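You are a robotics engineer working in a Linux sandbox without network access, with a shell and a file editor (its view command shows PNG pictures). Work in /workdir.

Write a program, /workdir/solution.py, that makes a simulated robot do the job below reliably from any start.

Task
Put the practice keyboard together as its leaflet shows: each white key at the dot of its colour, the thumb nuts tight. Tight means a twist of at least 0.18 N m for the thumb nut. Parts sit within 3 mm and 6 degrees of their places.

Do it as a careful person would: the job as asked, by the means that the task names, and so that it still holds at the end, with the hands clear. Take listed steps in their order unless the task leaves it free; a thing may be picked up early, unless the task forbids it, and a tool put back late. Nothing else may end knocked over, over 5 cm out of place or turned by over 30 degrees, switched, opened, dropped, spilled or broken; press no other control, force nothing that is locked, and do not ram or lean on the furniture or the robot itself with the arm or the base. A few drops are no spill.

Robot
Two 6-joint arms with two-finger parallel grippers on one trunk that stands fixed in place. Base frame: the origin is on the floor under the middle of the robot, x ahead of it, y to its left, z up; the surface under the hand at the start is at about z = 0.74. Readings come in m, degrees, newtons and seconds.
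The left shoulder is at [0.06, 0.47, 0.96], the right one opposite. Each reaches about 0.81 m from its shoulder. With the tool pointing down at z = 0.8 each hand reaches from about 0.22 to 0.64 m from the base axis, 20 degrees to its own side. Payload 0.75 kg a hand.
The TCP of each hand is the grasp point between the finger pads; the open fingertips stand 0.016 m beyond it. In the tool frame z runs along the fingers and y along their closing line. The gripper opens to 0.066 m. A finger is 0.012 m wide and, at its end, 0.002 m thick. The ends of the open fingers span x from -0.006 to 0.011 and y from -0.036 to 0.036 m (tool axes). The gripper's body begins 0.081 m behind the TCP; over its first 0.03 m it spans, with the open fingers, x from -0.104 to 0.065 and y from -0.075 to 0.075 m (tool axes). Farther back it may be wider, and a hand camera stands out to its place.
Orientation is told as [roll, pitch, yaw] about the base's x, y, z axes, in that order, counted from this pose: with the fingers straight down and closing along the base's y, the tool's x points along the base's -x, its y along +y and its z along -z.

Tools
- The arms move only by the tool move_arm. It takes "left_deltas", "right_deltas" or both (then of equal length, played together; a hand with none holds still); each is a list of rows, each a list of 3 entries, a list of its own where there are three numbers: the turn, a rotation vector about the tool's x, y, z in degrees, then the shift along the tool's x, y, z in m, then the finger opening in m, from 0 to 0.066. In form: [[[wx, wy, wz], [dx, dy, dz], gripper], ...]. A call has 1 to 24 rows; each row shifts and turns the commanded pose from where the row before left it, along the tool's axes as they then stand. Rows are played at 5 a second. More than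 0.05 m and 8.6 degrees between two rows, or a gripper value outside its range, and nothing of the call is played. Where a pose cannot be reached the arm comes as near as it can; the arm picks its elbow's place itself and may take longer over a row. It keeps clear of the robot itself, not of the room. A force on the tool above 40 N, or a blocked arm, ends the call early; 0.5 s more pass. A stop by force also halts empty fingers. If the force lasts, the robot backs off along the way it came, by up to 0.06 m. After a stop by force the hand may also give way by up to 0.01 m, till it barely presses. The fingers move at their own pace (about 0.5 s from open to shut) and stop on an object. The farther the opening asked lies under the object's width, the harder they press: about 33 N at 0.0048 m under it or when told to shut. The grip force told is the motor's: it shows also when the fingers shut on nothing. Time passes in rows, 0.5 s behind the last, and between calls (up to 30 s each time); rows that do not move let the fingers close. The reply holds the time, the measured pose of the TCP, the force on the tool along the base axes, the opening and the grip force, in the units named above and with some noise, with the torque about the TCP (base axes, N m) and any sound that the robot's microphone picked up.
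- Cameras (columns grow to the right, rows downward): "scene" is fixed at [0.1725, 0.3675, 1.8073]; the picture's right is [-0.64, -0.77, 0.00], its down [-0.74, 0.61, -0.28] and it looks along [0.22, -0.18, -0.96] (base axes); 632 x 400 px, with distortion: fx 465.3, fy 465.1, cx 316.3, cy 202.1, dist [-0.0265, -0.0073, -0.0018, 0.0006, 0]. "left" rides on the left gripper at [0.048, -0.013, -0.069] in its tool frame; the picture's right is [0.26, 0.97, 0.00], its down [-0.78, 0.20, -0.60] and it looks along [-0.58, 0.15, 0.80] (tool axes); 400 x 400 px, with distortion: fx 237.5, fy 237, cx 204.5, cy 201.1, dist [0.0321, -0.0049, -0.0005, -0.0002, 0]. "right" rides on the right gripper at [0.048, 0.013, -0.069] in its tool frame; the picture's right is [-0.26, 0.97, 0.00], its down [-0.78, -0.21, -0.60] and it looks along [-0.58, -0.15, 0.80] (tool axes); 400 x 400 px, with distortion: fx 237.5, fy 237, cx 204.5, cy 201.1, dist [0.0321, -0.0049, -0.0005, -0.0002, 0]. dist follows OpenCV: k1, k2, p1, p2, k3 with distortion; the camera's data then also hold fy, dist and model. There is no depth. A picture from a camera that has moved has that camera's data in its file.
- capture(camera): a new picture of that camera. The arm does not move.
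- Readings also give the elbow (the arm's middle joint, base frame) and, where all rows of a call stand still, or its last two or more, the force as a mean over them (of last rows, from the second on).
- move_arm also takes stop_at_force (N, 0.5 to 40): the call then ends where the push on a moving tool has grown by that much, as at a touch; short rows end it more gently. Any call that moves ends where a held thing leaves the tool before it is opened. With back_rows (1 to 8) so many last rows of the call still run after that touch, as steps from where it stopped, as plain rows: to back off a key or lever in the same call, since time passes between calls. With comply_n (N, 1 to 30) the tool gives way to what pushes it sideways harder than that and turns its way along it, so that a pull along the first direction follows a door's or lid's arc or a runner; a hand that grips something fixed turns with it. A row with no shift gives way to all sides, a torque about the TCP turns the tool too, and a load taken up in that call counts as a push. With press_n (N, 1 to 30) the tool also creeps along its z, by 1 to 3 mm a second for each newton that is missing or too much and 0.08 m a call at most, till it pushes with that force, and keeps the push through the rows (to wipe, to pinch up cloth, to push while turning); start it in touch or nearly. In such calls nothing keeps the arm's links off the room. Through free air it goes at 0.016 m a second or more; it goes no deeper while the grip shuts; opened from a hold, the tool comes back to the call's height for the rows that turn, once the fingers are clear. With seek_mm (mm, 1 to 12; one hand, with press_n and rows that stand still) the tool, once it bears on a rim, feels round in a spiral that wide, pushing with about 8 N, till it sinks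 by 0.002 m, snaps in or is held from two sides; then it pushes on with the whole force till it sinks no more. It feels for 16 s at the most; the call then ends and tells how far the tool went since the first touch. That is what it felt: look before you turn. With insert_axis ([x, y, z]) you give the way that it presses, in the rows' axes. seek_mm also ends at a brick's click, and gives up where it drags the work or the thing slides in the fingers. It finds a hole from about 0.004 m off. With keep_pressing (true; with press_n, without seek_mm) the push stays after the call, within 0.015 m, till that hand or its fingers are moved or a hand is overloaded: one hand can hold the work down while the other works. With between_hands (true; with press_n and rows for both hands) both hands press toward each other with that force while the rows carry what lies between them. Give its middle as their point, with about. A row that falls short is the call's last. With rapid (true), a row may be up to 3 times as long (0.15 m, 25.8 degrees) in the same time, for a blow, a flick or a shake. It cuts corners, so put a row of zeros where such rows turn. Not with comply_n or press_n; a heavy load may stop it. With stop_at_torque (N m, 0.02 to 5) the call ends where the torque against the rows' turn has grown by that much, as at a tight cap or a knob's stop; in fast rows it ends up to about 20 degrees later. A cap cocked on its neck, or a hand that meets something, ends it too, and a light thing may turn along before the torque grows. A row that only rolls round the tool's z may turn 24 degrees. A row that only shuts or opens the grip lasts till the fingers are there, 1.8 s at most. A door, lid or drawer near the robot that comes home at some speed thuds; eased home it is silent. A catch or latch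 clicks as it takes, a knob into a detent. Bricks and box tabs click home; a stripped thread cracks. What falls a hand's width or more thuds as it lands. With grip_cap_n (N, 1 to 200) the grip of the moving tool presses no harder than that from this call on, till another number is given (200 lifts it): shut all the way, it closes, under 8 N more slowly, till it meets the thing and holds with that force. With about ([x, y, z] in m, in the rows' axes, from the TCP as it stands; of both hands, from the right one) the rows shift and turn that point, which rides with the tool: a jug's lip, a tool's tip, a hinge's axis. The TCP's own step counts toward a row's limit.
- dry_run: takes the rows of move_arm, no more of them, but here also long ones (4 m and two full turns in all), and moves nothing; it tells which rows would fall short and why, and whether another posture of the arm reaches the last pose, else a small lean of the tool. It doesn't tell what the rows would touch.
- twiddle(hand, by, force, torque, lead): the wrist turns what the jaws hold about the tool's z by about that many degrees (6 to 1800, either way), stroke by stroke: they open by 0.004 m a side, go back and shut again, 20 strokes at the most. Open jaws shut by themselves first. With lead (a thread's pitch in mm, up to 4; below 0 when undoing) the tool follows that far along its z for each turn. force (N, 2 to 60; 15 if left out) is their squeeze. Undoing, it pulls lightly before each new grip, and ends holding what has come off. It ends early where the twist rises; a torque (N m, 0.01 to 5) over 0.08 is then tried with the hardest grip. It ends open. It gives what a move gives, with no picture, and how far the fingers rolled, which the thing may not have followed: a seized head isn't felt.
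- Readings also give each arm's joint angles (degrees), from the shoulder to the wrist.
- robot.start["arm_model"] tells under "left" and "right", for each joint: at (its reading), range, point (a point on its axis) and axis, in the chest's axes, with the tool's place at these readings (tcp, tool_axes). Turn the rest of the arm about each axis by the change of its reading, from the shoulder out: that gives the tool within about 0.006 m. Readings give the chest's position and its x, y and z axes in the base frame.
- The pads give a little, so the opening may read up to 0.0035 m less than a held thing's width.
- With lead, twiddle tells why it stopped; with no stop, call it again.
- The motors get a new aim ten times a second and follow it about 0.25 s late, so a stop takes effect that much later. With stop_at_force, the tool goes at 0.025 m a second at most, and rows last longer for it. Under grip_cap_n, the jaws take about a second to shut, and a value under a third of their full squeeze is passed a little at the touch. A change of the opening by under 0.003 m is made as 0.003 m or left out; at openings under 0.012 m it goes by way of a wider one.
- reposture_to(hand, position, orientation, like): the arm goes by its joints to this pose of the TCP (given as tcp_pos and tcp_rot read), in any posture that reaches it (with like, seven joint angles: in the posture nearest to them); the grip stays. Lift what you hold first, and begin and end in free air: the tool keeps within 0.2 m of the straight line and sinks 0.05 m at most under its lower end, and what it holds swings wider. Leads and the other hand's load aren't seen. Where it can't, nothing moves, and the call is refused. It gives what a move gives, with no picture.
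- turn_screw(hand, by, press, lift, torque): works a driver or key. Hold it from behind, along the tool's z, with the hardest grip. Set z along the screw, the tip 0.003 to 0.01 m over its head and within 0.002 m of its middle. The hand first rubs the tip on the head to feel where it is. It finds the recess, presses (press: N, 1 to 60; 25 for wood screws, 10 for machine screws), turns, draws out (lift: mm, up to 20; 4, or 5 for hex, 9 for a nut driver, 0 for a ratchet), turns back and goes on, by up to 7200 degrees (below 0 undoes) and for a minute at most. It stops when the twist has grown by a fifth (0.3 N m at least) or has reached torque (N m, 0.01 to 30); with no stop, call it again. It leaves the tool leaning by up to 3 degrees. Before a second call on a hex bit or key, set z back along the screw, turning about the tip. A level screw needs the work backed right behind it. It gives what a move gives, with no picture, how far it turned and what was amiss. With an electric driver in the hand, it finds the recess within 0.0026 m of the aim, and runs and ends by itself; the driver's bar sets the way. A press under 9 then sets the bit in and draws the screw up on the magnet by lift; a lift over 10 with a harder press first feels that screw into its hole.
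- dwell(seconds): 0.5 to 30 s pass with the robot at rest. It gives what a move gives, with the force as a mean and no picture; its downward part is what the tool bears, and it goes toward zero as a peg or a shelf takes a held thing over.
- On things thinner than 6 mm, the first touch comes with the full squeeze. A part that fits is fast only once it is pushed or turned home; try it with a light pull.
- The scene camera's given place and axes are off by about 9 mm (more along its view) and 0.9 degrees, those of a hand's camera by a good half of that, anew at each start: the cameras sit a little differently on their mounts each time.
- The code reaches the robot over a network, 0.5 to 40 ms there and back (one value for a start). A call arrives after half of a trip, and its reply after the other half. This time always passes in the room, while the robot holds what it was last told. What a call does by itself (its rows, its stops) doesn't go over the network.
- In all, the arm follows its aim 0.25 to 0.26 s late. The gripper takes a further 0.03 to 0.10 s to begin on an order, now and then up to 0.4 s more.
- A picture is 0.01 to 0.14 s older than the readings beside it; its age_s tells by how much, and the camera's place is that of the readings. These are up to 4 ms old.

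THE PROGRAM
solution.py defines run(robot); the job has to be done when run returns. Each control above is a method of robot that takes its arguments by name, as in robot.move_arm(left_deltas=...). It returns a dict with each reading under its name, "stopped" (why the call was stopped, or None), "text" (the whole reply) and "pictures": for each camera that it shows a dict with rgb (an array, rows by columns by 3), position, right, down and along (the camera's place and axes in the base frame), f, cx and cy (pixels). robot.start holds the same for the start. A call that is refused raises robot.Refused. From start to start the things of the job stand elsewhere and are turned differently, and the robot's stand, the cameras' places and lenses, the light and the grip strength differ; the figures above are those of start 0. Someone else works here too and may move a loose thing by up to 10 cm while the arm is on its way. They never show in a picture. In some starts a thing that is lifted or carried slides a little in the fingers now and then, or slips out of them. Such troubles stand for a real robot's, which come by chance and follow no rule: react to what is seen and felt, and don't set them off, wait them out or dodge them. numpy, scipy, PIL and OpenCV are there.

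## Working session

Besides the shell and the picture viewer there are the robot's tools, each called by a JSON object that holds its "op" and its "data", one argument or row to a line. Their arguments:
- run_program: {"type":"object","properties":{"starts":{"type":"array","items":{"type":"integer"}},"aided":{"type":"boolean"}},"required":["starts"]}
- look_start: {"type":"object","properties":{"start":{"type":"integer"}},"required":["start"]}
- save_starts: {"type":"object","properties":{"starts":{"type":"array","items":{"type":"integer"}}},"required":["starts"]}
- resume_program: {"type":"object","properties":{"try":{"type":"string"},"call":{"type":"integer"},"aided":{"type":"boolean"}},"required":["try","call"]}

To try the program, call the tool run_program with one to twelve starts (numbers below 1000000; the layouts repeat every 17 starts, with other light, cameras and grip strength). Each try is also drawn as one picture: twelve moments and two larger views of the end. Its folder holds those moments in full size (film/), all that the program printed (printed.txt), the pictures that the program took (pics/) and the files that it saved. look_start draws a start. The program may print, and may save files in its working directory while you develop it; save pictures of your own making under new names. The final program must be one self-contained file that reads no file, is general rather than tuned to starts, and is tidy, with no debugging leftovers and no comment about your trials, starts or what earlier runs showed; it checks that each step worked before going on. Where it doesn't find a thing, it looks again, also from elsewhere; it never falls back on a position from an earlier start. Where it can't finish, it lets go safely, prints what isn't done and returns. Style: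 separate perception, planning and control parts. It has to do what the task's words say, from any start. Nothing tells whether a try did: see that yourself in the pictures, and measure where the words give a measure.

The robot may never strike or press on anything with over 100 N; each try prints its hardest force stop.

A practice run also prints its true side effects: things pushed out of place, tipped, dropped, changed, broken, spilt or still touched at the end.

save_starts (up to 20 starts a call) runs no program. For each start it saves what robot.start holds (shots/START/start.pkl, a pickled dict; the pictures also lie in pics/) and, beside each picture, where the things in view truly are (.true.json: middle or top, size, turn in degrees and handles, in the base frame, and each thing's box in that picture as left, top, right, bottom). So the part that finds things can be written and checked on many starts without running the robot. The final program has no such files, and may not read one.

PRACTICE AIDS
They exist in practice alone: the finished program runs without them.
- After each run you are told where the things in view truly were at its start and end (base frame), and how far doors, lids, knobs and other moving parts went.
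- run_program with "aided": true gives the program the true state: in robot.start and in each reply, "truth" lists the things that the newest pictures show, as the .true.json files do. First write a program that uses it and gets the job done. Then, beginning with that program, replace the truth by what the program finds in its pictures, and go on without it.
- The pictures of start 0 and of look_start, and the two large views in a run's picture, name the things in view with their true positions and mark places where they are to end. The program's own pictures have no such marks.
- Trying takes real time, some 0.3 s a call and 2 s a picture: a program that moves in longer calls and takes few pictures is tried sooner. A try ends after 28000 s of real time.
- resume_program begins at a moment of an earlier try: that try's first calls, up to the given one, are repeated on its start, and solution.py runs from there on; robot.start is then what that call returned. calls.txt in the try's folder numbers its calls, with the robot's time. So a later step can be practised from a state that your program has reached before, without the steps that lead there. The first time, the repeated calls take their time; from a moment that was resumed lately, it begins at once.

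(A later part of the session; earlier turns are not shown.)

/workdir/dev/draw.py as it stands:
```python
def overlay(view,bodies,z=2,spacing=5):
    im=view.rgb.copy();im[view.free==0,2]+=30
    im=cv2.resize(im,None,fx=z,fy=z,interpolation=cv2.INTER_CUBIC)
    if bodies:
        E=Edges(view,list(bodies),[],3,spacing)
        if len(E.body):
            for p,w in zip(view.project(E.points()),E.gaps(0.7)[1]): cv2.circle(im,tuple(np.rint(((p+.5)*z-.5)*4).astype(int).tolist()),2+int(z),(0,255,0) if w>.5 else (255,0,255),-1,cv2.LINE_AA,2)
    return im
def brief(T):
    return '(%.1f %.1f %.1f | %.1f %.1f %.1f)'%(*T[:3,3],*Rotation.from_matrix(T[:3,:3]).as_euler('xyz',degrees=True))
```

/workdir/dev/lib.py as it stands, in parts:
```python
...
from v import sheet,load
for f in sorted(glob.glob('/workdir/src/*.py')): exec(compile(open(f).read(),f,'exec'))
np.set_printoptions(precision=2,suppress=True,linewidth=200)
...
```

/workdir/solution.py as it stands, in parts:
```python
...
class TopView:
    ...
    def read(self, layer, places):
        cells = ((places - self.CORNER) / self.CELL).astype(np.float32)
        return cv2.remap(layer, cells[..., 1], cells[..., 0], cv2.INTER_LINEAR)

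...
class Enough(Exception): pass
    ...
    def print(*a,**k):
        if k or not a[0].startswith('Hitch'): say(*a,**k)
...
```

View /workdir/pics/a.png

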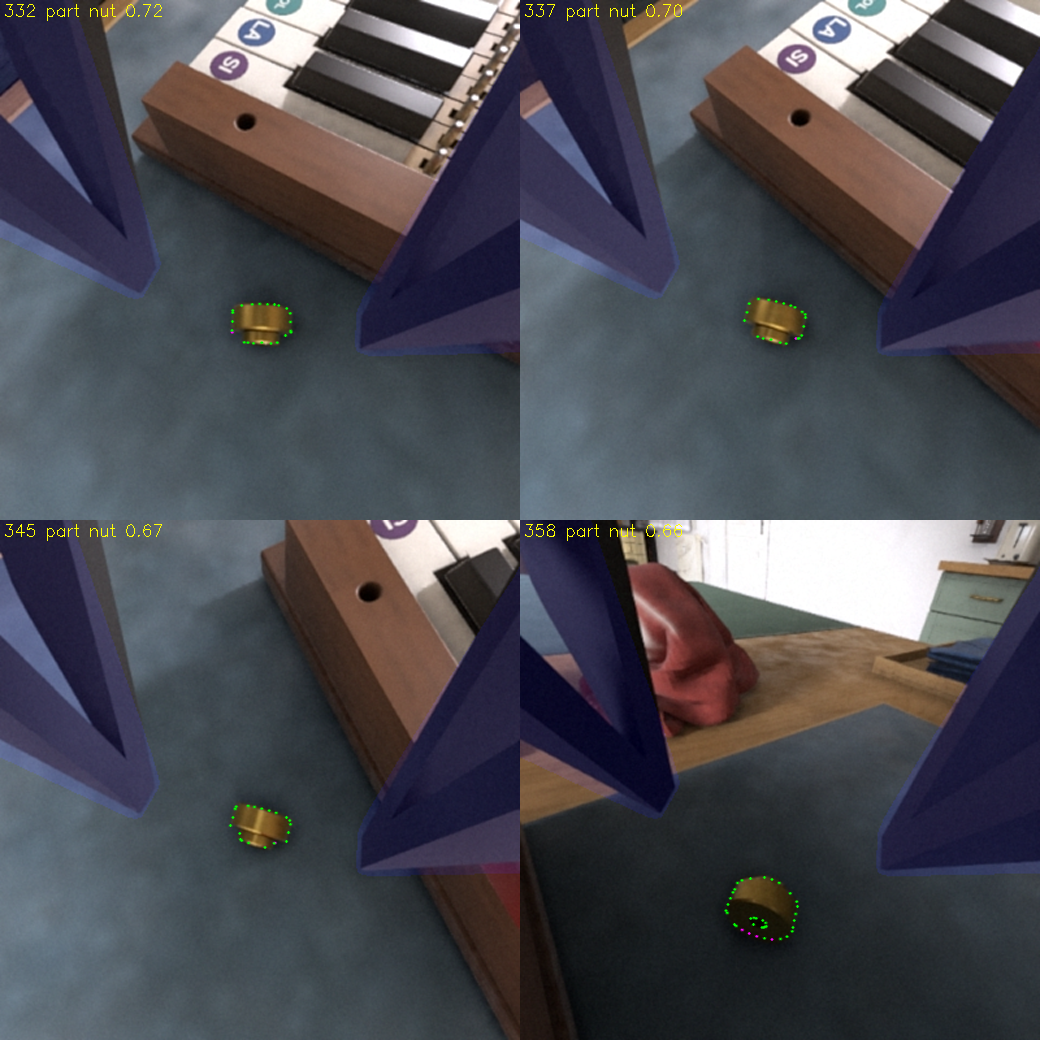

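```bash
cd /workdir; cat src/00_head.py src/10_space.py src/15_looks.py src/20_shapes.py src/22_kit.py src/30_kinematics.py src/32_hand.py
```

```text
"""Puts the practice keyboard together: white keys, sharps, cheek blocks, key stop rail and thumb nuts."""

import collections
import functools
import itertools
import math

import cv2
import numpy as np
from scipy import ndimage
from scipy.linalg import block_diag
from scipy.spatial import KDTree
from scipy.spatial.transform import Rotation

# ======================================================================
# Rigid motions (4 x 4 matrices; millimetres and radians)
# ======================================================================

DEG = np.pi / 180
UP = np.array([0.0, 0.0, 1.0])


def pose(rotation=None, position=(0, 0, 0)):
    matrix = np.eye(4)
    if rotation is not None:
        matrix[:3, :3] = rotation
    matrix[:3, 3] = position
    return matrix


def shift(x=0.0, y=0.0, z=0.0):
    return pose(position=(x, y, z))


def turn_x(angle):
    c, s = math.cos(angle), math.sin(angle)
    return np.array([[1, 0, 0, 0], [0, c, -s, 0], [0, s, c, 0], [0, 0, 0, 1.0]])


def turn_y(angle):
    c, s = math.cos(angle), math.sin(angle)
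    return np.array([[c, 0, s, 0], [0, 1, 0, 0], [-s, 0, c, 0], [0, 0, 0, 1.0]])


def turn_z(angle):
    c, s = math.cos(angle), math.sin(angle)
    return np.array([[c, -s, 0, 0], [s, c, 0, 0], [0, 0, 1, 0], [0, 0, 0, 1.0]])


def inverse(frame):
    return pose(frame[:3, :3].T, -frame[:3, :3].T @ frame[:3, 3])


def rigid(frame):
    """The same frame with its rounding errors taken out."""
    rotation = frame[:3, :3]
    return pose(1.5 * rotation - 0.5 * rotation @ rotation.T @ rotation, frame[:3, 3])


def apply(frame, points):
    return np.asarray(points) @ frame[:3, :3].T + frame[:3, 3]


def from_twist(twist):
    """The motion given by three shifts and a rotation vector."""
    return pose(cv2.Rodrigues(np.asarray(twist[3:], float))[0], twist[:3])


def to_twist(frame):
    return np.r_[frame[:3, 3], Rotation.from_matrix(frame[:3, :3]).as_rotvec()]


def blend(start, end, share):
    return start @ from_twist(share * to_twist(inverse(start) @ end))


def heading(frame):
    return math.atan2(frame[1, 0], frame[0, 0])


def quarter_turns(frame):
    """How far a frame is rolled about its x axis, in quarter turns from -1 to 2."""
    return (round(math.atan2(frame[2, 1], frame[2, 2]) / (np.pi / 2)) + 1) % 4 - 1


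def wrap(angle):
    return (angle + np.pi) % (2 * np.pi) - np.pi


def unit(vectors):
    return vectors / (np.linalg.norm(vectors, axis=-1, keepdims=True) + 1e-12)



# ======================================================================
# The kit: what each part looks like and where it belongs
# ======================================================================

# Each material's log brightness, red over green and blue over green when it faces up, then the spread of the three.
LOOKS = {
    "anything": (4.50, -0.03, -0.03, 0.80, 0.30, 0.30),
    "mat": (4.30, -0.18, 0.08, 0.50, 0.07, 0.06),
    "walnut": (4.36, 0.28, -0.20, 0.30, 0.09, 0.08),
    "maple": (5.10, 0.17, -0.33, 0.25, 0.07, 0.09),
    "white": (5.42, -0.01, -0.03, 0.20, 0.05, 0.06),
    "black": (3.90, -0.03, 0.00, 0.35, 0.05, 0.05),
    "steel": (4.90, 0.02, -0.03, 0.50, 0.08, 0.07),
    "hole": (3.30, 0.24, -0.30, 0.55, 0.22, 0.25),
    "bore": (3.30, 0.35, -0.55, 0.50, 0.40, 0.30),
    "felt": (4.55, -0.41, -0.43, 0.30, 0.13, 0.13),
    "crimson": (4.15, 0.85, 0.04, 0.30, 0.18, 0.08),
    "red": (4.55, 0.72, -0.04, 0.35, 0.20, 0.08),
    "brass": (4.65, 0.16, -0.78, 0.40, 0.09, 0.20),
    "lead": (4.76, -0.03, 0.03, 0.30, 0.07, 0.09),
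    "do": (4.65, 0.85, -0.03, 0.30, 0.20, 0.09),
    "re": (4.85, 0.50, -0.62, 0.30, 0.11, 0.18),
    "mi": (4.98, 0.16, -0.90, 0.30, 0.08, 0.25),
    "fa": (4.58, -0.48, -0.42, 0.30, 0.15, 0.13),
    "sol": (4.66, -0.70, 0.01, 0.30, 0.20, 0.08),
    "la": (4.56, -0.36, 0.48, 0.30, 0.12, 0.15),
    "si": (4.62, 0.33, 0.50, 0.30, 0.12, 0.15),
}
MATERIAL = {name: index for index, name in enumerate(LOOKS)}
BOX, ROD, BALL = range(3)

SHINY = (MATERIAL["steel"], MATERIAL["brass"])

def box(material, x, y, z):
    return BOX, MATERIAL[material], (x[0], y[0], z[0]), (x[1], y[1], z[1])


def rod(material, x, y, radius, z):
    return ROD, MATERIAL[material], (x - radius, y - radius, z[0]), (x + radius, y + radius, z[1])


def pin(material, x, y, radius, z):
    """An upright rod with a round top."""
    ball = (BALL,) + rod(material, x, y, radius, (z[1] - 2 * radius, z[1]))[1:]
    return [rod(material, x, y, radius, (z[0], z[1] - radius)), ball]


def around(middle, width):
    return middle - width / 2, middle + width / 2


class Shape:
    """A union of boxes, upright rods and balls, with points along its outlines."""

    def __init__(self, solids):
        self.kind, self.material, self.low, self.high = (np.array(column) for column in zip(*solids))
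        self.bounds = np.array([self.low.min(0), self.high.max(0)], float)
        self.middle, self.size = self.bounds.mean(0), self.bounds[1] - self.bounds[0]
        self.corners = np.array(list(itertools.product(*self.bounds.T)))
        rows = np.array([(index, *row) for index in range(len(solids)) for row in self._outline(index)])
        self.edge_solid, self.edge_rank = rows[:, 0].astype(int), rows[:, 1].astype(int)
        self.edge_line = np.cumsum(np.diff(self.edge_rank, prepend=0) != 1)
        self.edge_point, self.edge_step, self.edge_radius = rows[:, 2:5], rows[:, 5:8], rows[:, 8]

    def _outline(self, index, spacing=1.2):
        """Yields (rank on its edge, point, step to the next, radius of a rounded limb)."""
        low, high, kind = self.low[index], self.high[index], self.kind[index]
        size, middle = high - low, (low + high) / 2

        def line(start, axis, radius=0.0):
            count = int(size[axis] / spacing)
            step = np.eye(3)[axis] * size[axis] / max(count, 1)
            for k in range(count if count > 1 else 0):
                yield (k - count // 2, *(start + (k + 0.5) * step), *step, radius)

        if kind == BOX:
            for axis, a, b in itertools.product(range(3), (0, 1), (0, 1)):
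                yield from line(low + np.roll((0, a, b), axis) * size, axis)
        elif kind == ROD:
            radius = size[0] / 2
            count = 8 * int(np.ceil(2 * np.pi * radius / spacing / 8))
            for z, k in itertools.product((low[2], high[2]), range(count)):
                c, s = radius * math.cos(2 * np.pi * k / count), radius * math.sin(2 * np.pi * k / count)
                yield k, middle[0] + c, middle[1] + s, z, -2 * np.pi * s / count, 2 * np.pi * c / count, 0, 0
            for side in (-1, 1):
                yield from line(np.r_[middle[:2], low[2]], 2, side * radius)
        else:
            for step, side in itertools.product(((4, 0, 0), (0, 4, 0), (3, 3, 0), (3, -3, 0)), (-1, 1)):
                yield (0, *middle, *step, side * size[0] / 2)

    def cast(self, origin, rays):
        """For rays from one origin: distance to the first hit (inf for none), its solid and its face."""
        distance = np.full(len(rays), np.inf)
        solid, face = np.zeros(len(rays), int), np.zeros(len(rays), int)
        rays = np.where(np.abs(rays) < 1e-7, 1e-7, rays)
        ends = (self.bounds - origin)[:, None] / rays
        near = np.flatnonzero(ends.min(0).max(1) <= ends.max(0).min(1))
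        if not len(near):
            return distance, solid, face
        d = rays[near].T[:, :, None]
        a, b = (self.low - origin).T[:, None] / d, (self.high - origin).T[:, None] / d
        enter, leave = np.minimum(a, b), np.maximum(a, b)
        curved = np.flatnonzero(self.kind != BOX)
        if len(curved):
            axes = np.ones((len(curved), 3))
            axes[:, 2] = self.kind[curved] == BALL
            centre = ((self.low[curved] + self.high[curved]) / 2 - origin) * axes
            radius = (self.high[curved, 0] - self.low[curved, 0]) / 2
            square, mixed = rays[near] ** 2 @ axes.T, rays[near] @ centre.T
            spare = mixed ** 2 - square * ((centre ** 2).sum(1) - radius ** 2)
            root = np.where(spare > 0, np.sqrt(np.abs(spare)), -1.0)
            enter[:2, :, curved], leave[:2, :, curved] = (mixed - root) / square, (mixed + root) / square
        first = enter.max(0)
        first[(first > leave.min(0)) | (first < 0)] = np.inf
        best, rows = first.argmin(1), np.arange(len(near))
        distance[near], solid[near], face[near] = first[rows, best], best, enter[:, rows, best].argmax(0)
        return distance, solid, face

    def gaps(self, points):
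        """The distance of each point from the solids' boxes; below zero inside."""
        beyond = np.maximum(self.low - points[:, None], points[:, None] - self.high)
        return (np.linalg.norm(np.maximum(beyond, 0), axis=2) + np.minimum(beyond.max(2), 0)).min(1)


# The bed's frame: x away from the player, y to the left, the origin in the middle of its underside.
# A part's frame: x along it, from its front end on, and z up from its underside.
NOTES = ("do", "re", "mi", "fa", "sol", "la", "si")
PIN_PITCH = 13.71
PIN_Y = [(5.5 - k) * PIN_PITCH for k in range(12)]
NOTE_Y = dict(zip(NOTES, (PIN_Y[k] for k in (0, 2, 4, 5, 7, 9, 11))))
SHARP_Y = [PIN_Y[k] for k in (1, 3, 6, 8, 10)]
DOT_Y = {note: (3 - k) * 23.5 for k, note in enumerate(NOTES)}
BED_TOP, KEY_SEAT, KEY_HEIGHT, CHEEK_HEIGHT, RAIL_HEIGHT, NUT_HEIGHT = 16.5, 25.8, 18.0, 36.0, 16.0, 14.0
BALANCE_X, BALANCE_TOP, GUIDE_X, GUIDE_TOP = 19.4, 53.6, 82.5, 47.5
STUD_X, STUD_Y, STUD_TOP, SHANK_TOP, DOWEL_X, DOWEL_TOP = 50.6, 98.0, 84.6, 64.0, -50.2, 30.5
THREAD_LENGTH, THREAD_PITCH = 6.0, 1.0
PRINT = 0.03


def bed_shape():
    width = around(0, 165.4)
    solids = [box("walnut", around(0, 243.4), around(0, 222.6), (0, BED_TOP)),
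              box("felt", (-74, -46), width, (BED_TOP, 19.5)),
              box("maple", around(BALANCE_X, 6.5), width, (BED_TOP, KEY_SEAT - 0.3)),
              box("crimson", around(BALANCE_X, 6.5), width, (KEY_SEAT - 0.3, KEY_SEAT)),
              box("maple", (94.6, 110.9), width, (BED_TOP, 26.2)),
              box("felt", (94.6, 110.9), width, (26.2, 26.5))]
    solids += [rod(note, -109.2, y, 9, (BED_TOP - 2, BED_TOP + PRINT)) for note, y in DOT_Y.items()]
    for y in PIN_Y:
        solids += pin("steel", BALANCE_X, y, 1.5, (KEY_SEAT, BALANCE_TOP))
        solids += pin("steel", GUIDE_X, y, 1.5, (BED_TOP, GUIDE_TOP))
    for y in (-STUD_Y, STUD_Y):
        solids += [rod("steel", STUD_X, y, 2.6, (BED_TOP, SHANK_TOP)), rod("steel", STUD_X, y, 2.9, (SHANK_TOP, STUD_TOP))]
        solids += pin("steel", DOWEL_X, y, 2.6, (BED_TOP, DOWEL_TOP))
    return Shape(solids)


def key_fittings(hole_x):
    through = (-PRINT, KEY_HEIGHT + PRINT)
    return [box("hole", around(hole_x, 6.4), around(0, 4.55), through),
            box("hole", around(hole_x + 63, 8.3), around(0, 4.45), through),
            rod("lead", hole_x + 77.1, 0, 4, (KEY_HEIGHT - 2, through[1])),
            rod("lead", hole_x + 89.1, 0, 4, (KEY_HEIGHT - 2, through[1]))]


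def white_key_shape(note):
    head, tail, body = DOT_Y[note] - NOTE_Y[note], around(0, 13), (0, KEY_HEIGHT)
    return Shape([box("white", (0, 44.3), around(head, 21.5), body),
                  box("white", (44.3, 105.2), tail, (KEY_HEIGHT - 0.4, KEY_HEIGHT)),
                  box("maple", (44.3, 105.2), tail, (0, KEY_HEIGHT - 0.4)),
                  box("maple", (105.2, 210), tail, body),
                  rod(note, 16.9, head, 8.8, (KEY_HEIGHT - 2, KEY_HEIGHT + PRINT))] + key_fittings(114.25))


def sharp_shape():
    tail, body = around(0, 12.5), (0, KEY_HEIGHT)
    return Shape([box("black", (0, 58.5), tail, body), box("black", (3, 58.5), around(0, 10), (KEY_HEIGHT, 28.6)),
                  box("maple", (58.5, 163.6), tail, body)] + key_fittings(67.7))


def bar_shape(material, length, width, height, holes):
    return Shape([box(material, (0, length), around(0, width), (0, height))]
                 + [rod("hole", x, 0, radius, (-PRINT, height + PRINT)) for x, radius in holes])


def nut_shape():
    return Shape([rod("brass", 0, 0, 13, (4.1, NUT_HEIGHT - 0.7)), rod("brass", 0, 0, 12.3, (3.4, NUT_HEIGHT)),
                  rod("brass", 0, 0, 8, (0, 3.4)), rod("bore", 0, 0, 3.35, (-PRINT, NUT_HEIGHT + PRINT))])


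SHAPES = {"bed": bed_shape(), **{note: white_key_shape(note) for note in NOTES}, "sharp": sharp_shape(),
          "cheek": bar_shape("walnut", 210, 24.8, CHEEK_HEIGHT, ((45, 3.7), (145.8, 3.7))),
          "rail": bar_shape("red", 222, 23.8, RAIL_HEIGHT, ((13, 3.85), (209, 3.85))), "nut": nut_shape()}


class Part:
    """One thing of the kit. Its pose is None while it isn't known where the thing is."""

    def __init__(self, name, place=None):
        self.name, self.shape, self.pose = name, SHAPES[name], place
        self.kind = "key" if name in NOTES else name

    @property
    def middle(self):
        return apply(self.pose, self.shape.middle)

    @property
    def upright(self):
        return self.pose[2, 2] > 0.95 if self.kind == "nut" else not quarter_turns(self.pose)

    @property
    def on_edge(self):
        """Whether this is a nut that lies on neither of its faces. It mirrors the room then, and its turn is hard to see."""
        return self.kind == "nut" and abs(self.pose[2, 2]) < 0.95

    @property
    def lowest(self):
        return apply(self.pose, self.shape.corners)[:, 2].min()


# A step of the leaflet: the part, its seat in the bed's frame, and the pins (x, y, top) that it goes on to.
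Step = collections.namedtuple("Step", "name seat pins")


def key_step(name, y, hole_x):
    return Step(name, shift(BALANCE_X - hole_x, y, KEY_SEAT), ((BALANCE_X, y, BALANCE_TOP), (GUIDE_X, y, GUIDE_TOP)))


STUDS = ((STUD_X, STUD_Y, STUD_TOP), (STUD_X, -STUD_Y, STUD_TOP))
RAIL_SEAT = BED_TOP + CHEEK_HEIGHT
STEPS = ([key_step(note, y, 114.25) for note, y in NOTE_Y.items()]
         + [key_step("sharp", y, 67.7) for y in SHARP_Y]
         + [Step("cheek", shift(DOWEL_X - 45, stud[1], BED_TOP), (stud, (DOWEL_X, stud[1], DOWEL_TOP))) for stud in STUDS]
         + [Step("rail", shift(STUD_X, -111, RAIL_SEAT) @ turn_z(np.pi / 2), STUDS)]
         + [Step("nut", shift(*stud[:2], RAIL_SEAT + RAIL_HEIGHT), (stud,)) for stud in STUDS])
TABLE, MAT_THICKNESS = 740.0, 9.0

# ======================================================================
# The arms' geometry
# ======================================================================

UPPER_ARM, FOREARM, HAND = (59.55, 0.0, 300.0), 300.0, 199.7
FINGERS_DOWN = np.diag([-1.0, 1.0, -1.0, 1.0])
FINGER_TIP = 16.0
WIDE_OPEN = 66.0


def wrist_of(tool):
    return tool[:3, 3] - HAND * tool[:3, 2]


class Kinematics:
    """One arm's geometry, with the errors of its joint readings and of its camera's mount."""

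    # Spread of the joints' offsets (degrees), of their sag (degrees per metre of lever) and of the mount (mm, degrees).
    ERROR_SPREAD = np.array([2.0] * 6 + [0.5] * 3 + [4, 4, 9, 0.6, 0.6, 0.6])
    LEAST_WRIST_BEND = 17 * DEG

    def __init__(self, model, chest):
        def real(name):
            return np.delete(np.array(model[name], float), 2, 0)

        self.shoulder = 1000 * (real("point")[1] + chest)
        self.signs = np.ones(6)
        self.signs[[0, 3, 5]] = np.sign(real("axis")[0, 2])
        self.limits = real("range") * DEG
        self.limits[4, 0] = self.LEAST_WRIST_BEND
        self.errors = np.zeros(len(self.ERROR_SPREAD))
        self.told_mount = np.eye(4)

    def forward(self, joints):
        upper = shift(*self.shoulder) @ turn_z(joints[0]) @ turn_y(joints[1]) @ shift(*UPPER_ARM)
        wrist = upper @ turn_y(joints[2] - np.pi / 2) @ shift(FOREARM) @ turn_x(joints[3]) @ turn_y(joints[4])
        return wrist @ turn_x(joints[5]) @ shift(HAND) @ turn_y(np.pi / 2)

    def backward(self, tool):
        """The joint angles of a tool pose, elbow up; None beyond the stretched arm."""
        wrist = wrist_of(tool) - self.shoulder
        span, upper = math.hypot(*wrist), math.hypot(*UPPER_ARM)
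        if not 50 < span < upper + FOREARM:
            return None
        waist, rise = math.atan2(wrist[1], wrist[0]), math.asin(wrist[2] / span)
        at_shoulder = math.acos((upper ** 2 + span ** 2 - FOREARM ** 2) / (2 * upper * span))
        slope = math.acos((FOREARM ** 2 + span ** 2 - upper ** 2) / (2 * FOREARM * span)) - rise
        shoulder = math.atan2(UPPER_ARM[2], UPPER_ARM[0]) - rise - at_shoulder
        rest = (turn_z(waist) @ turn_y(slope)).T @ tool @ turn_y(-np.pi / 2)
        return np.array([waist, shoulder, slope - shoulder + np.pi / 2, math.atan2(rest[1, 0], -rest[2, 0]),
                         math.acos(min(1.0, rest[0, 0])), math.atan2(rest[0, 1], rest[0, 2])])

    def _misreading(self, joints):
        slope = joints[1] + joints[2] - np.pi / 2
        hand = 0.1 * math.cos(slope + joints[4])
        forearm = 0.45 * math.cos(slope) + hand
        sag = self.errors[6:9] * (0.8 * math.sin(joints[1] + 0.2) + forearm - 1, forearm - 0.3, hand)
        return (self.errors[:6] + (0, sag[0], sag[1], 0, sag[2], 0)) * DEG

    def tool(self, joints):
        """Where the tool truly is at these joint readings."""
        return self.forward(joints + self._misreading(joints))

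    def joints(self, tool, margin=0.0):
        """The joint readings that truly give this tool pose, or None. The margin is in degrees."""
        joints = self.backward(tool)
        if joints is None:
            return None
        joints = joints - self._misreading(joints - self._misreading(joints))
        room = np.minimum(joints - self.limits[:, 0], self.limits[:, 1] - joints) / DEG
        return joints if (room > np.array([2, 1.2, 18, 2, 2, 1.5]) + margin * np.array([1, 1, 2, 1, 1, 1])).all() else None

    @property
    def mount(self):
        return self.told_mount @ from_twist(self.errors[9:] * (1, 1, 1, DEG, DEG, DEG))

    def camera(self, joints):
        return self.tool(joints) @ self.mount


# A finger's outline from its tip up: z, then its span in x and its thickness, in the tool's frame.
FINGER = np.array([(15, -2, 8.5, 2.5), (-48, -10.5, 26, 20), (-59, -12, 33.5, 22), (-80, -12, 27.5, 22)], float)
PAD_MIDDLE, PAD_GIVE = 3.0, 0.7
HAND_BLOCKS = (((35, 68), (-30, 30), (-111, -62)), ((-35, 35), (-75, 75), (-111, -81)),
               ((-106, -35), (-25, 25), (-140, -92)), ((-30, 30), (-35, 35), (-220, -111)))


def finger_slice(z, opening, side):
    """The two opposite corners of a cut through one finger."""
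    left, right, thickness = (np.interp(-z, -FINGER[:, 0], FINGER[:, k]) for k in (1, 2, 3))
    pad = opening / 2 + PAD_GIVE
    return (left, right), (side * pad, side * (pad + thickness)), (z, z)


def finger_gaps(points, opening):
    """How far points in the tool's frame are from the fingers."""
    x, y, z = points.T
    (left, right), (inner, outer), _ = finger_slice(z, opening, 1)
    beyond = np.array([np.maximum(left - x, x - right), np.maximum(inner - abs(y), abs(y) - outer), z - FINGER[0, 0]])
    return np.linalg.norm(np.maximum(beyond, 0), axis=0)


def box_skin(spans, spacing):
    """Points all over the faces of a box."""
    axes = [np.linspace(low, high, int(np.ceil(abs(high - low) / spacing)) + 1) for low, high in spans]
    grid = np.array(list(itertools.product(*axes)))
    return grid[((grid == grid[0]) | (grid == grid[-1])).any(1)]


@functools.lru_cache(maxsize=None)
def hand_points(opening):
    """Points on the hand, and how much more room than the fingertips each of them should be given."""
    fingers = [box_skin(finger_slice(z, opening, side), 4 if z > -10 else 9)
               for z in (15, 11, 7, 2, -4, -12, -21, -30, -39, -48, -59, -70) for side in (-1, 1)]
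    points = np.concatenate(fingers + [box_skin(spans, 16) for spans in HAND_BLOCKS])
    return points, np.interp(-points[:, 2], (-15, 0, 60, 80), (0, 0.5, 4, 7))
```

```bash
cd /workdir; cat src/40_fit.py src/48_bench.py
```

```text
# ======================================================================
# Perception: fitting known shapes to the edges in a picture
# ======================================================================

TINT_MEAN = np.array([look[:3] for look in LOOKS.values()])
TINT_SPREAD = np.array([look[3:] for look in LOOKS.values()])


def tint(rgb):
    """Log brightness, red over green and blue over green."""
    logs = np.log(rgb + np.float32(8))
    red, green, blue = logs[..., 0], logs[..., 1], logs[..., 2]
    return np.stack([(red + green + blue) / 3, red - green, blue - green], -1)


def expected_tint(material, shade):
    """The mean and the spread of a material's tint; shade runs from 0 (facing up) to 1 (facing sideways)."""
    shade = shade[..., None] * (1, 0, 0)
    darker = np.where(material == MATERIAL["walnut"], 0.25, 0.7)[..., None]
    return TINT_MEAN[material] - darker * shade, TINT_SPREAD[material] + 0.15 * shade


def tint_misfit(tints, material, shade):
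    """How far tints are from a material's, in squared spreads. Glare and over-exposure wash a colour out."""
    mean, spread = (np.float32(value) for value in expected_tint(material, shade))
    excess = tints[..., :1] - mean[..., :1]
    chroma = tints[..., 1:] - mean[..., 1:] * np.exp(-np.maximum(excess, 0))
    return (excess[..., 0] / spread[..., 0]) ** 2 + ((chroma / spread[..., 1:]) ** 2).sum(-1)


class View:
    """One picture, the place of its camera and the pixels that the fingers leave free."""

    def __init__(self, picture, kinematics, joints, gain):
        self.rgb, self.gain = np.ascontiguousarray(picture["rgb"], np.uint8), gain
        self.kinematics, self.joints = kinematics, joints
        self.focal = np.array([picture["f"], picture.get("fy", picture["f"])], float)
        self.centre = np.array([picture["cx"], picture["cy"]], float)
        self.distortion = np.array(picture.get("dist", np.zeros(5)), float)
        self.pose = kinematics.camera(joints)
        self.free = np.ones(self.rgb.shape[:2], np.uint8)

    @staticmethod
    def told_pose(picture):
        axes = np.column_stack([picture["right"], picture["down"], picture["along"]])
        return pose(Rotation.from_matrix(axes).as_matrix(), 1000 * np.asarray(picture["position"]))

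    def project(self, points):
        local = apply(inverse(self.pose), points)
        depth = np.maximum(local[..., 2], 1e-3 + np.hypot(local[..., 0], local[..., 1]) / 6)
        x, y = local[..., 0] / depth, local[..., 1] / depth
        k1, k2, p1, p2, _ = self.distortion
        r2 = np.minimum(x * x + y * y, 2.0)
        gain = 1 + k1 * r2 + k2 * r2 * r2
        bent = [x * gain + 2 * p1 * x * y + p2 * (r2 + 2 * x * x), y * gain + p1 * (r2 + 2 * y * y) + 2 * p2 * x * y]
        return np.stack(bent, -1) * self.focal + self.centre

    def rays(self, pixels):
        flat = (np.asarray(pixels, float).reshape(-1, 1, 2) - self.centre) / self.focal
        flat = cv2.undistortPoints(flat, np.eye(3), self.distortion)[:, 0]
        return unit(np.c_[flat, np.ones(len(flat))]) @ self.pose[:3, :3].T

    def shows(self, pixels):
        height, width = self.free.shape
        u, v = np.rint(pixels[..., 0]).astype(int), np.rint(pixels[..., 1]).astype(int)
        inside = (u > 1) & (v > 1) & (u < width - 2) & (v < height - 2)
        return inside & (self.free[np.clip(v, 0, height - 1), np.clip(u, 0, width - 1)] > 0)

    def colours(self, pixels):
        """Colours at a two-dimensional array of pixel places."""
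        found = cv2.remap(self.rgb, pixels.astype(np.float32), None, cv2.INTER_LINEAR, borderMode=cv2.BORDER_REPLICATE)
        return found * self.gain

    def blank(self, mask, points, border):
        """Clears, in a mask of this picture, whatever the hull of these points covers."""
        points = points[apply(inverse(self.pose), points)[:, 2] > 1]
        if len(points) > 2:
            hull = cv2.convexHull(np.rint(self.project(points)).astype(np.int32))
            cv2.fillConvexPoly(mask, hull, 0)
            cv2.polylines(mask, [hull], True, 0, 2 * border + 1)

    def hide_fingers(self, opening, border=4):
        tool = self.pose @ inverse(self.kinematics.mount)
        self.free[:] = 1
        for side, span in itertools.product((-1, 1), ((15, 0), (0, -48), (-48, -80))):
            corners = np.array([c for z in np.linspace(*span, 16) for c in itertools.product(*finger_slice(z, opening, side))])
            inner = np.abs(corners[:, 1]) < opening / 2 + 2
            corners[:, 1] += side * inner * np.maximum(5 - corners[:, 2], 0) * np.where(corners[:, 0] > 0, 0.13, 0.04)
            self.blank(self.free, apply(tool, corners), border)

    def finger_colour(self):
        """The grey fingers' colour, relative to its green: the camera's colour cast."""
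        self.hide_fingers(WIDE_OPEN, 0)
        inside = cv2.erode(1 - self.free, np.ones((15, 15), np.uint8)) > 0
        colours = cv2.blur(self.rgb.astype(np.float32), (5, 5))[inside] + 0.5
        colours = colours[colours[:, 1] <= np.percentile(colours[:, 1], 75)]
        return np.median(colours / colours[:, 1:2], 0)


def first_hits(view, bodies, pixels):
    """What should be seen at these pixels: distance, shade, body (-1 for none), solid, face and material."""
    rays = view.rays(pixels)
    distance, shade = np.full(len(rays), np.inf), np.zeros(len(rays))
    found = np.tile([-1, -1, -1, MATERIAL["anything"]], (len(rays), 1))
    for index, body in enumerate(bodies):
        reach, solid, face = body.shape.cast(apply(inverse(body.pose), view.pose[:3, 3]), rays @ body.pose[:3, :3])
        nearer = reach < distance
        if nearer.any():
            solid, face = solid[nearer], face[nearer]
            distance[nearer], shade[nearer] = reach[nearer], 1 - np.abs(body.pose[2, face])
            found[nearer] = np.c_[np.full(len(solid), index), solid, face, body.shape.material[solid]]
    return (distance, shade, *found.T)


class Edges:
    """The outline points of some bodies that a view should show, and the colour steps found near each."""

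    def __init__(self, view, bodies, others, reach, spacing=5.0):
        self.view, self.bodies = view, bodies
        columns = zip(*(self._outline(index, spacing) for index in range(len(bodies))))
        self.body, self.solid, self.line, self.local, self.pixel, self.normal = map(np.concatenate, columns)
        self.offset = self.merit = np.zeros((0, 1))
        if len(self.body):
            self._keep_visible(bodies + others)
        if len(self.body):
            self._find_steps(reach)
            # The points of one straight edge err together, so a long edge counts little more than a short one.
            bearing = np.int64(np.arctan2(*self.normal.T) % (2 * np.pi) / (np.pi / 2))
            _, edge, length = np.unique(np.c_[self.body, self.line, bearing] @ (10 ** 6, 5, 1), False, True, True)
            self.weight = 1.5 / (1 + length[edge] / 4)

    def _outline(self, index, spacing):
        body, view = self.bodies[index], self.view
        shape, eye = body.shape, apply(inverse(body.pose), view.pose[:3, 3])
        local, limb = shape.edge_point.copy(), shape.edge_radius != 0
        local[limb] += shape.edge_radius[limb, None] * unit(np.cross(shape.edge_step[limb], local[limb] - eye))
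        pixel = view.project(apply(body.pose, local))
        along = view.project(apply(body.pose, local + 0.1 * shape.edge_step)) - pixel
        stride = np.clip(np.rint(0.1 * spacing / (np.linalg.norm(along, axis=1) + 1e-6)), 1, 99).astype(int)
        keep = view.shows(pixel) & (shape.edge_rank % stride == 0)
        normal = unit(along[keep]) @ np.array([[0.0, 1.0], [-1.0, 0.0]])
        return np.full(keep.sum(), index), shape.edge_solid[keep], shape.edge_line[keep], local[keep], pixel[keep], normal

    def points(self):
        frames = np.array([body.pose for body in self.bodies])[self.body]
        return np.einsum("nij,nj->ni", frames[:, :3, :3], self.local) + frames[:, :3, 3]

    def _keep_visible(self, bodies):
        depth = np.linalg.norm(self.points() - self.view.pose[:3, 3], axis=1)
        probes = np.concatenate([self.pixel - 0.8 * self.normal, self.pixel + 0.8 * self.normal])
        hits = first_hits(self.view, bodies, probes)
        distance, shade, body, solid, face, material = (column.reshape(2, -1) for column in hits)
        close = np.abs(distance - depth) < 0.6 + 0.012 * depth
        own = (body == self.body) & (solid == self.solid)
        hidden = (distance < depth) & ~close & ~own
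        distinct = (material[0] != material[1]) | ((face[0] != face[1]) & ~np.isin(material[0], SHINY))
        inside = body == self.body
        keep = (own & (close | ~inside[::-1])).any(0) & ~hidden.any(0) & distinct
        # A crease right beside the silhouette can't be told from it.
        crease = np.flatnonzero(keep & inside.all(0) & (face[0] != face[1]))
        if len(crease):
            probes = np.concatenate([self.pixel[crease] + k * self.normal[crease] for k in (-3.5, 3.5)])
            keep[crease] = (first_hits(self.view, self.bodies, probes)[2].reshape(2, -1) == self.body[crease]).all(0)
        self.sides, self.shades = material.T, shade.T
        for name in ("body", "solid", "line", "local", "pixel", "normal", "sides", "shades"):
            setattr(self, name, getattr(self, name)[keep])

    def _find_steps(self, reach, count=4):
        """Keeps the likeliest colour steps across each outline point: their offsets and how well they fit."""
        offsets = np.arange(-reach - 2, reach + 2.1, 0.5)
        line = self.pixel[:, None] + offsets[:, None] * self.normal[:, None]
        along = self.normal[:, None, ::-1] * (1, -1)
        profile = sum(self.view.colours(line + k * along) for k in (-1.2, 0, 1.2)) / 3
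        slope = np.linalg.norm(profile[:, 5:-1] + profile[:, 4:-2] - profile[:, 2:-4] - profile[:, 1:-5], axis=2)
        before, here, after = slope[:, :-2], slope[:, 1:-1], slope[:, 2:]
        peak = (here > before) & (here >= after) & self.view.shows(line[:, 4:-4])
        place = offsets[4:-4] + 0.25 * (after - before) / np.maximum(2 * here - before - after, 1e-6)
        tints = tint(profile)
        first, second = tints[:, 1:-7], tints[:, 7:-1]
        mean, spread = expected_tint(self.sides[:, :, None], self.shades[:, :, None])
        spread = spread + (0.15, 0.04, 0.05)
        blur = 0.25 * np.abs(second - first)
        misfit = (((first - mean[:, 0]) / (spread[:, 0] + blur)) ** 2
                  + ((second - mean[:, 1]) / (spread[:, 1] + blur)) ** 2).sum(2)
        wanted = mean[:, 1] - mean[:, 0]
        leeway = 0.6 * np.hypot(spread[:, 0], spread[:, 1]) + 0.2 * np.abs(wanted)
        misfit += (((second - first - 0.8 * wanted) / leeway) ** 2).sum(2)
        merit = peak * here ** 2 / (here ** 2 + 14.0 ** 2) / (1 + (misfit / 9) ** 3)
        best = np.argsort(-merit, axis=1)[:, :count]
        self.offset, self.merit = np.take_along_axis(place, best, 1), np.take_along_axis(merit, best, 1)
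        self.offset[self.merit == 0] = 0

    def gaps(self, width):
        """How far each point is from the steps near it, and the belief that one of them is its own."""
        moved = ((self.view.project(self.points()) - self.pixel) * self.normal).sum(1)
        gap = self.offset - moved[:, None]
        weight = self.merit * np.exp(-0.5 * (gap / width) ** 2)
        total = weight.sum(1)
        return (weight * gap).sum(1) / (total + 1e-12), total / (total + 0.08)

    def gradients(self):
        """The change of each point's offset in pixels per millimetre that it moves."""
        local = apply(inverse(self.view.pose), self.points())
        flat = self.normal * self.view.focal / local[:, 2:]
        return np.c_[flat, -(flat * local[:, :2]).sum(1) / local[:, 2]] @ self.view.pose[:3, :3].T

    def crosswise(self):
        """Which of the points tell where their body is along its length."""
        lengthwise = np.array([body.pose[:3, 0] for body in self.bodies])[self.body]
        return np.abs((unit(self.gradients()) * lengthwise).sum(1)) > 0.5


class Freedom:
    """Lets things (bodies or views) move together, by about `spread` (mm, degrees) along a frame's axes."""

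    def __init__(self, members, frame, spread):
        self.members, self.frame = members, frame.copy()
        self.spread = np.array(spread, float) * (1, 1, 1, DEG, DEG, DEG)
        self.moved, self.doubt = np.zeros(6), self.spread.copy()

    def slopes(self, edges, points, gradients):
        sign = np.array([(body in self.members) - (edges.view in self.members) for body in edges.bodies])[edges.body]
        if not sign.any():
            return None
        pull = gradients @ self.frame[:3, :3] * sign[:, None]
        return np.c_[pull, np.cross(apply(inverse(self.frame), points), pull)]

    def move(self, twist):
        self.moved += twist
        motion = self.frame @ from_twist(twist) @ inverse(self.frame)
        for member in self.members:
            member.pose = rigid(motion @ member.pose)


def slack(view, load=(), distance=1.2, angle=0.35):
    """The freedom of a hand's camera, with the hand's load, to be a little off the place that its arm's joints give."""
    freedom = Freedom([view, *load], view.kinematics.camera(view.joints), [distance] * 3 + [angle] * 3)
    freedom.moved = to_twist(inverse(freedom.frame) @ view.pose)
    return freedom


def resting(parts, distance, angle, lift=0.3, tilt=0.15):
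    """The freedom of things to slide on what they lie on, and to sit a little higher or askew."""
    first = parts[0]
    frame = shift(*first.middle) @ turn_z(heading(first.pose))
    length, width, _ = first.shape.size
    return Freedom(parts, frame, (distance, distance, lift, tilt * min(2.5, length / width), tilt, angle))


def in_hand(part, tool, looseness):
    """The freedom of a part to slide and swivel between the pads, which keep it in their middle and square to them."""
    pad = tool @ shift(PAD_MIDDLE, 0, 10)
    freedom = Freedom([part], pad, (looseness, 0.8, looseness, 0.4, 2.5 * looseness, 0.7))
    held = inverse(pad) @ part.pose
    across = held[:3, np.abs(held[1, :3]).argmax()]
    across = across * np.sign(across[1])
    if across[1] > 0.99:
        middle = apply(held, (0, 0, part.shape.high[0, 2] / 2))
        freedom.moved[1::2] = middle @ across, across[2], -across[0]
    return freedom


class Calibration:
    """The freedom of an arm's errors, which move all of its views."""

    def __init__(self, kinematics, views):
        self.kinematics, self.spread, self.moved = kinematics, kinematics.ERROR_SPREAD, kinematics.errors
        self.effects = {view: self._effects(view.joints) for view in views if view.kinematics is kinematics}

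    def _effects(self, joints):
        back, columns = inverse(self.kinematics.camera(joints)), []
        for nudge in 0.01 * np.eye(len(self.spread)):
            self.kinematics.errors += nudge
            columns.append(to_twist(back @ self.kinematics.camera(joints)) / 0.01)
            self.kinematics.errors -= nudge
        return np.column_stack(columns)

    def slopes(self, edges, points, gradients):
        if edges.view not in self.effects:
            return None
        return slack(edges.view).slopes(edges, points, gradients) @ self.effects[edges.view]

    def move(self, step):
        offsets = {view: inverse(self.kinematics.camera(view.joints)) @ view.pose for view in self.effects}
        self.kinematics.errors += step
        for view, offset in offsets.items():
            view.pose = rigid(self.kinematics.camera(view.joints) @ offset)


def improve(outlines, freedoms, width):
    """One Gauss-Newton step of all freedoms toward the colour steps."""
    stiffness = 1 / np.concatenate([freedom.spread for freedom in freedoms]) ** 2
    columns = np.split(np.arange(len(stiffness)), np.cumsum([len(freedom.spread) for freedom in freedoms])[:-1])
    matrix, pull = np.diag(stiffness), -stiffness * np.concatenate([freedom.moved for freedom in freedoms])
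    for edges in outlines:
        gap, belief = edges.gaps(width)
        points, gradients = edges.points(), edges.gradients()
        blocks = [(own, freedom.slopes(edges, points, gradients)) for own, freedom in zip(columns, freedoms)]
        blocks = [block for block in blocks if block[1] is not None]
        if blocks:
            used, slopes = (np.hstack(column) for column in zip(*blocks))
            weighted = slopes.T * (belief * edges.weight / (1.5 * width) ** 2)
            matrix[np.ix_(used, used)] += weighted @ slopes
            pull[used] += weighted @ gap
    doubt = np.linalg.inv(matrix)
    for own, freedom in zip(columns, freedoms):
        freedom.move(doubt[own] @ pull)
        freedom.doubt = np.sqrt(doubt[own, own])


class Support(collections.namedtuple("Support", "share count crosswise")):
    """The share of a body's visible outline that was found, its number of points, and the share of those across the body."""

    @property
    def rating(self):
        return self.share * self.count / (self.count + 4) * min(1.0, 0.3 + self.crosswise)


def fit_edges(views, bodies, freedoms, others=(), reaches=(8, 3), spacing=5.0):
    """Moves things so that their outlines meet the pictures' edges, and returns each body's Support.

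    The `others` only hide what is behind them.
    """
    outlines = []
    for reach in reaches:
        outlines = [Edges(view, list(bodies), list(others), reach, spacing) for view in views]
        outlines = [edges for edges in outlines if len(edges.body)]
        if outlines and freedoms:
            for width in np.geomspace(reach / 2, max(0.6, reach / 8), 5):
                improve(outlines, freedoms, width)
    found = np.vstack([np.zeros((0, 3))] + [np.c_[edges.body, edges.gaps(0.7)[1], edges.crosswise()] for edges in outlines])
    supports = {}
    for index, body in enumerate(bodies):
        _, belief, crosswise = found[found[:, 0] == index].T
        supports[body] = Support(belief.sum() / max(len(belief), 1), len(belief), (belief @ crosswise + 1.8) / (crosswise.sum() + 3))
    return supports

class Bench:
    """What is known about the things on the table."""

    def __init__(self):
        self.bed, self.loose, self.fitted = None, [], []
        self.mat, self.tight = None, []

    @property
    def level(self):
        """The height of the mat."""
        return self.bed.pose[2, 3] if self.bed else TABLE + MAT_THICKNESS

    @property
    def things(self):
        return [self.bed] * bool(self.bed) + self.fitted + self.loose

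    def apart_from(self, *parts):
        return [thing for thing in self.things if thing not in parts]

    def stand_ins(self):
        """Copies of the fitted parts that can serve as landmarks, and the play that each of them has on its pins."""
        copies = [Part(part.name, part.pose) for part in self.fitted]
        return copies, [resting([copy], 0.7, 0.4, lift=0.3, tilt=0.4) for copy in copies]

    def sliding(self, riders, distance):
        """The freedom of the bed to have slid by about a distance, with what is fitted on it and with these riders."""
        return resting([self.bed] + self.fitted + riders, distance, distance / 3, lift=1e-3, tilt=1e-4)

    def named(self, name):
        return [part for part in self.loose if part.name == name]

    def missing(self):
        names = [step.name for step in STEPS]
        for part in self.fitted + self.loose:
            names.remove(part.name)
        return names

    def admit(self, part):
        """Takes in a part that was found, if one of its name is missing and nothing else is in its place."""
        if part.name in self.missing() and not any(other is part or overlap(part, other) for other in self.things):
            self.loose.append(part)

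    def take_as_fitted(self, part, step):
        part.pose = self.bed.pose @ step.seat @ shift(z=THREAD_LENGTH * (part.kind == "nut"))
        self.loose.remove(part)
        self.fitted.append(part)

    def outline_mat(self, views):
        """Finds the mat's four corners."""
        top = TopView(views, self.level, self.things)
        blue = cv2.morphologyEx(np.uint8(top.odds["mat"] > 0.5), cv2.MORPH_OPEN, np.ones((4, 4), np.uint8))
        covered = blue.copy()
        for thing in self.things:
            cells = (apply(thing.pose, thing.shape.corners)[:, 1::-1] - top.CORNER[::-1]) / top.CELL
            cv2.polylines(covered, [cv2.convexHull(np.int32(cells))], True, 1, 12)
        labels = cv2.connectedComponents(covered)[1]
        corner = np.int32((apply(self.bed.pose, self.bed.shape.corners[0])[:2] - top.CORNER) / top.CELL)
        cells = np.argwhere((labels == labels[tuple(corner)]) & (blue > 0))
        cells = cells * top.CELL + top.CORNER if len(cells) > 999 else apply(self.bed.pose, self.bed.shape.corners)[:, :2]
        self.mat = cv2.boxPoints(cv2.minAreaRect(np.float32(cells)))

    def inside_mat(self, points):
        """How far points lie inside the mat's edge."""
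        inward = unit(self.mat.mean(0) - (self.mat + np.roll(self.mat, 1, 0)) / 2)
        return (points[..., :2] @ inward.T - (self.mat * inward).sum(1)).min(-1)

    def floor(self, points):
        """The height of the mat, with its rim, or of the bare table at some points."""
        return self.level - MAT_THICKNESS * (self.inside_mat(points) < -8)

    def perched(self, part):
        """Whether a loose part lies on or leans against something else."""
        flat = apply(lying(part.shape, quarter_turns(part.pose)), part.shape.middle)[2]
        return part.middle[2] > self.level + flat + 7

    def on_offer(self, places):
        """How believable it is, from 0 to 1, that a part has its middle at these places."""
        outside = np.maximum(-self.inside_mat(places), 0)
        return np.where((outside < 190) & (places[:, 0] > 190), 1 - outside / 700, 0)
```

```bash
cd /workdir; cat > dev/final.py <<'E'
"""Builds the clean solution (to the given path) and lints it."""
import ast,glob,re,sys,builtins,collections,symtable
out=sys.argv[1] if len(sys.argv)>1 else '/tmp/clean.py'
parts=[]
for f in sorted(glob.glob('/workdir/src/*.py')):
    s=open(f).read();L=s.split('\n');drop=set()
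    for n in ast.walk(ast.parse(s)):
        if isinstance(n,ast.Expr) and isinstance(n.value,ast.Call) and getattr(n.value.func,'id','').startswith('trace'):
            drop|=set(range(n.lineno-1,n.end_lineno))
    for i,l in enumerate(L):
        if i not in drop and len(l)>120: print('long',f[13:],i+1,len(l))
    parts.append('\n'.join(l for i,l in enumerate(L) if i not in drop).strip('\n'))
s='\n\n\n'.join(parts)+'\n'
s=re.sub(r'\n{4,}','\n\n\n',s)
open(out,'w').write(s)
T=ast.parse(s)
top=symtable.symtable(s,'x','exec');G={x.get_name() for x in top.get_symbols() if x.is_assigned() or x.is_imported() or x.is_namespace()}
def walk(t):
    for x in t.get_symbols():
        if x.is_global() and x.is_referenced() and x.get_name() not in G and not hasattr(builtins,x.get_name()): print('UNDEFINED',t.get_name(),x.get_name())
    for c in t.get_children(): walk(c)
walk(top)
for fn in ast.walk(T):
    if isinstance(fn,ast.FunctionDef):
        st={n.id for n in ast.walk(fn) if isinstance(n,ast.Name) and isinstance(n.ctx,ast.Store)}|{a.arg for a in fn.args.args}
        ld={n.id for n in ast.walk(fn) if isinstance(n,ast.Name) and isinstance(n.ctx,ast.Load)}
        for v in st-ld-{'_','self'}: print('unused local',fn.name,v)
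loads=collections.Counter([n.id for n in ast.walk(T) if isinstance(n,ast.Name) and isinstance(n.ctx,ast.Load)]+[n.attr for n in ast.walk(T) if isinstance(n,ast.Attribute) and isinstance(n.ctx,ast.Load)])
for name in G|{n.name for n in ast.walk(T) if isinstance(n,ast.FunctionDef)}|{n.attr for n in ast.walk(T) if isinstance(n,ast.Attribute) and isinstance(n.ctx,ast.Store)}:
    if not loads[name] and name not in('run','__init__'): print('unused',name)
print(len(s.split('\n')),'lines')
E
python3 dev/final.py
```

```text
long 22_kit.py 30 123
long 22_kit.py 90 125
long 22_kit.py 110 122
long 30_kinematics.py 71 123
long 40_fit.py 86 127
long 40_fit.py 142 122
long 40_fit.py 312 125
long 40_fit.py 331 124
long 40_fit.py 335 133
long 45_find.py 33 122
long 45_find.py 147 130
long 45_find.py 176 131
long 45_find.py 183 123
long 45_find.py 188 135
long 45_find.py 195 127
long 45_find.py 197 125
long 45_find.py 244 124
long 45_find.py 246 124
long 45_find.py 254 126
long 45_find.py 266 128
long 45_find.py 271 123
long 45_find.py 304 131
long 45_find.py 358 127
long 46_stray.py 9 135
long 46_stray.py 13 131
long 46_stray.py 23 123
long 46_stray.py 29 123
long 46_stray.py 47 129
long 46_stray.py 61 130
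long 46_stray.py 66 132
long 46_stray.py 71 141
long 46_stray.py 76 134
long 46_stray.py 103 121
long 48_bench.py 60 122
long 50_plan.py 102 122
long 55_grasp.py 17 136
long 55_grasp.py 37 122
long 55_grasp.py 44 125
long 55_grasp.py 53 131
long 55_grasp.py 100 140
long 55_grasp.py 103 129
long 55_grasp.py 112 121
long 55_grasp.py 167 144
long 55_grasp.py 175 132
long 55_grasp.py 179 122
long 55_grasp.py 180 121
long 55_grasp.py 189 130
long 55_grasp.py 205 123
long 55_grasp.py 208 132
long 55_grasp.py 210 138
long 55_grasp.py 216 121
long 55_grasp.py 231 124
long 55_grasp.py 234 145
long 55_grasp.py 236 122
long 55_grasp.py 241 121
long 55_grasp.py 242 134
long 55_grasp.py 249 125
long 55_grasp.py 250 132
long 55_grasp.py 259 121
long 55_grasp.py 276 133
long 55_grasp.py 278 140
long 55_grasp.py 304 135
long 55_grasp.py 321 132
long 70_arm.py 9 124
long 75_look.py 118 150
long 75_look.py 165 122
long 75_look.py 182 130
long 75_look.py 228 131
long 75_look.py 237 124
long 75_look.py 241 143
long 80_skills.py 19 125
long 80_skills.py 50 126
long 80_skills.py 102 128
long 80_skills.py 111 132
long 80_skills.py 124 160
long 80_skills.py 140 127
long 80_skills.py 197 131
long 80_skills.py 203 132
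long 85_screw.py 33 122
long 85_screw.py 38 122
long 85_screw.py 45 124
long 85_screw.py 47 123
long 90_run.py 22 128
long 90_run.py 105 124
long 90_run.py 110 121
long 90_run.py 124 133
UNDEFINED match trace
UNDEFINED match brief
UNDEFINED review trace
2805 lines
```

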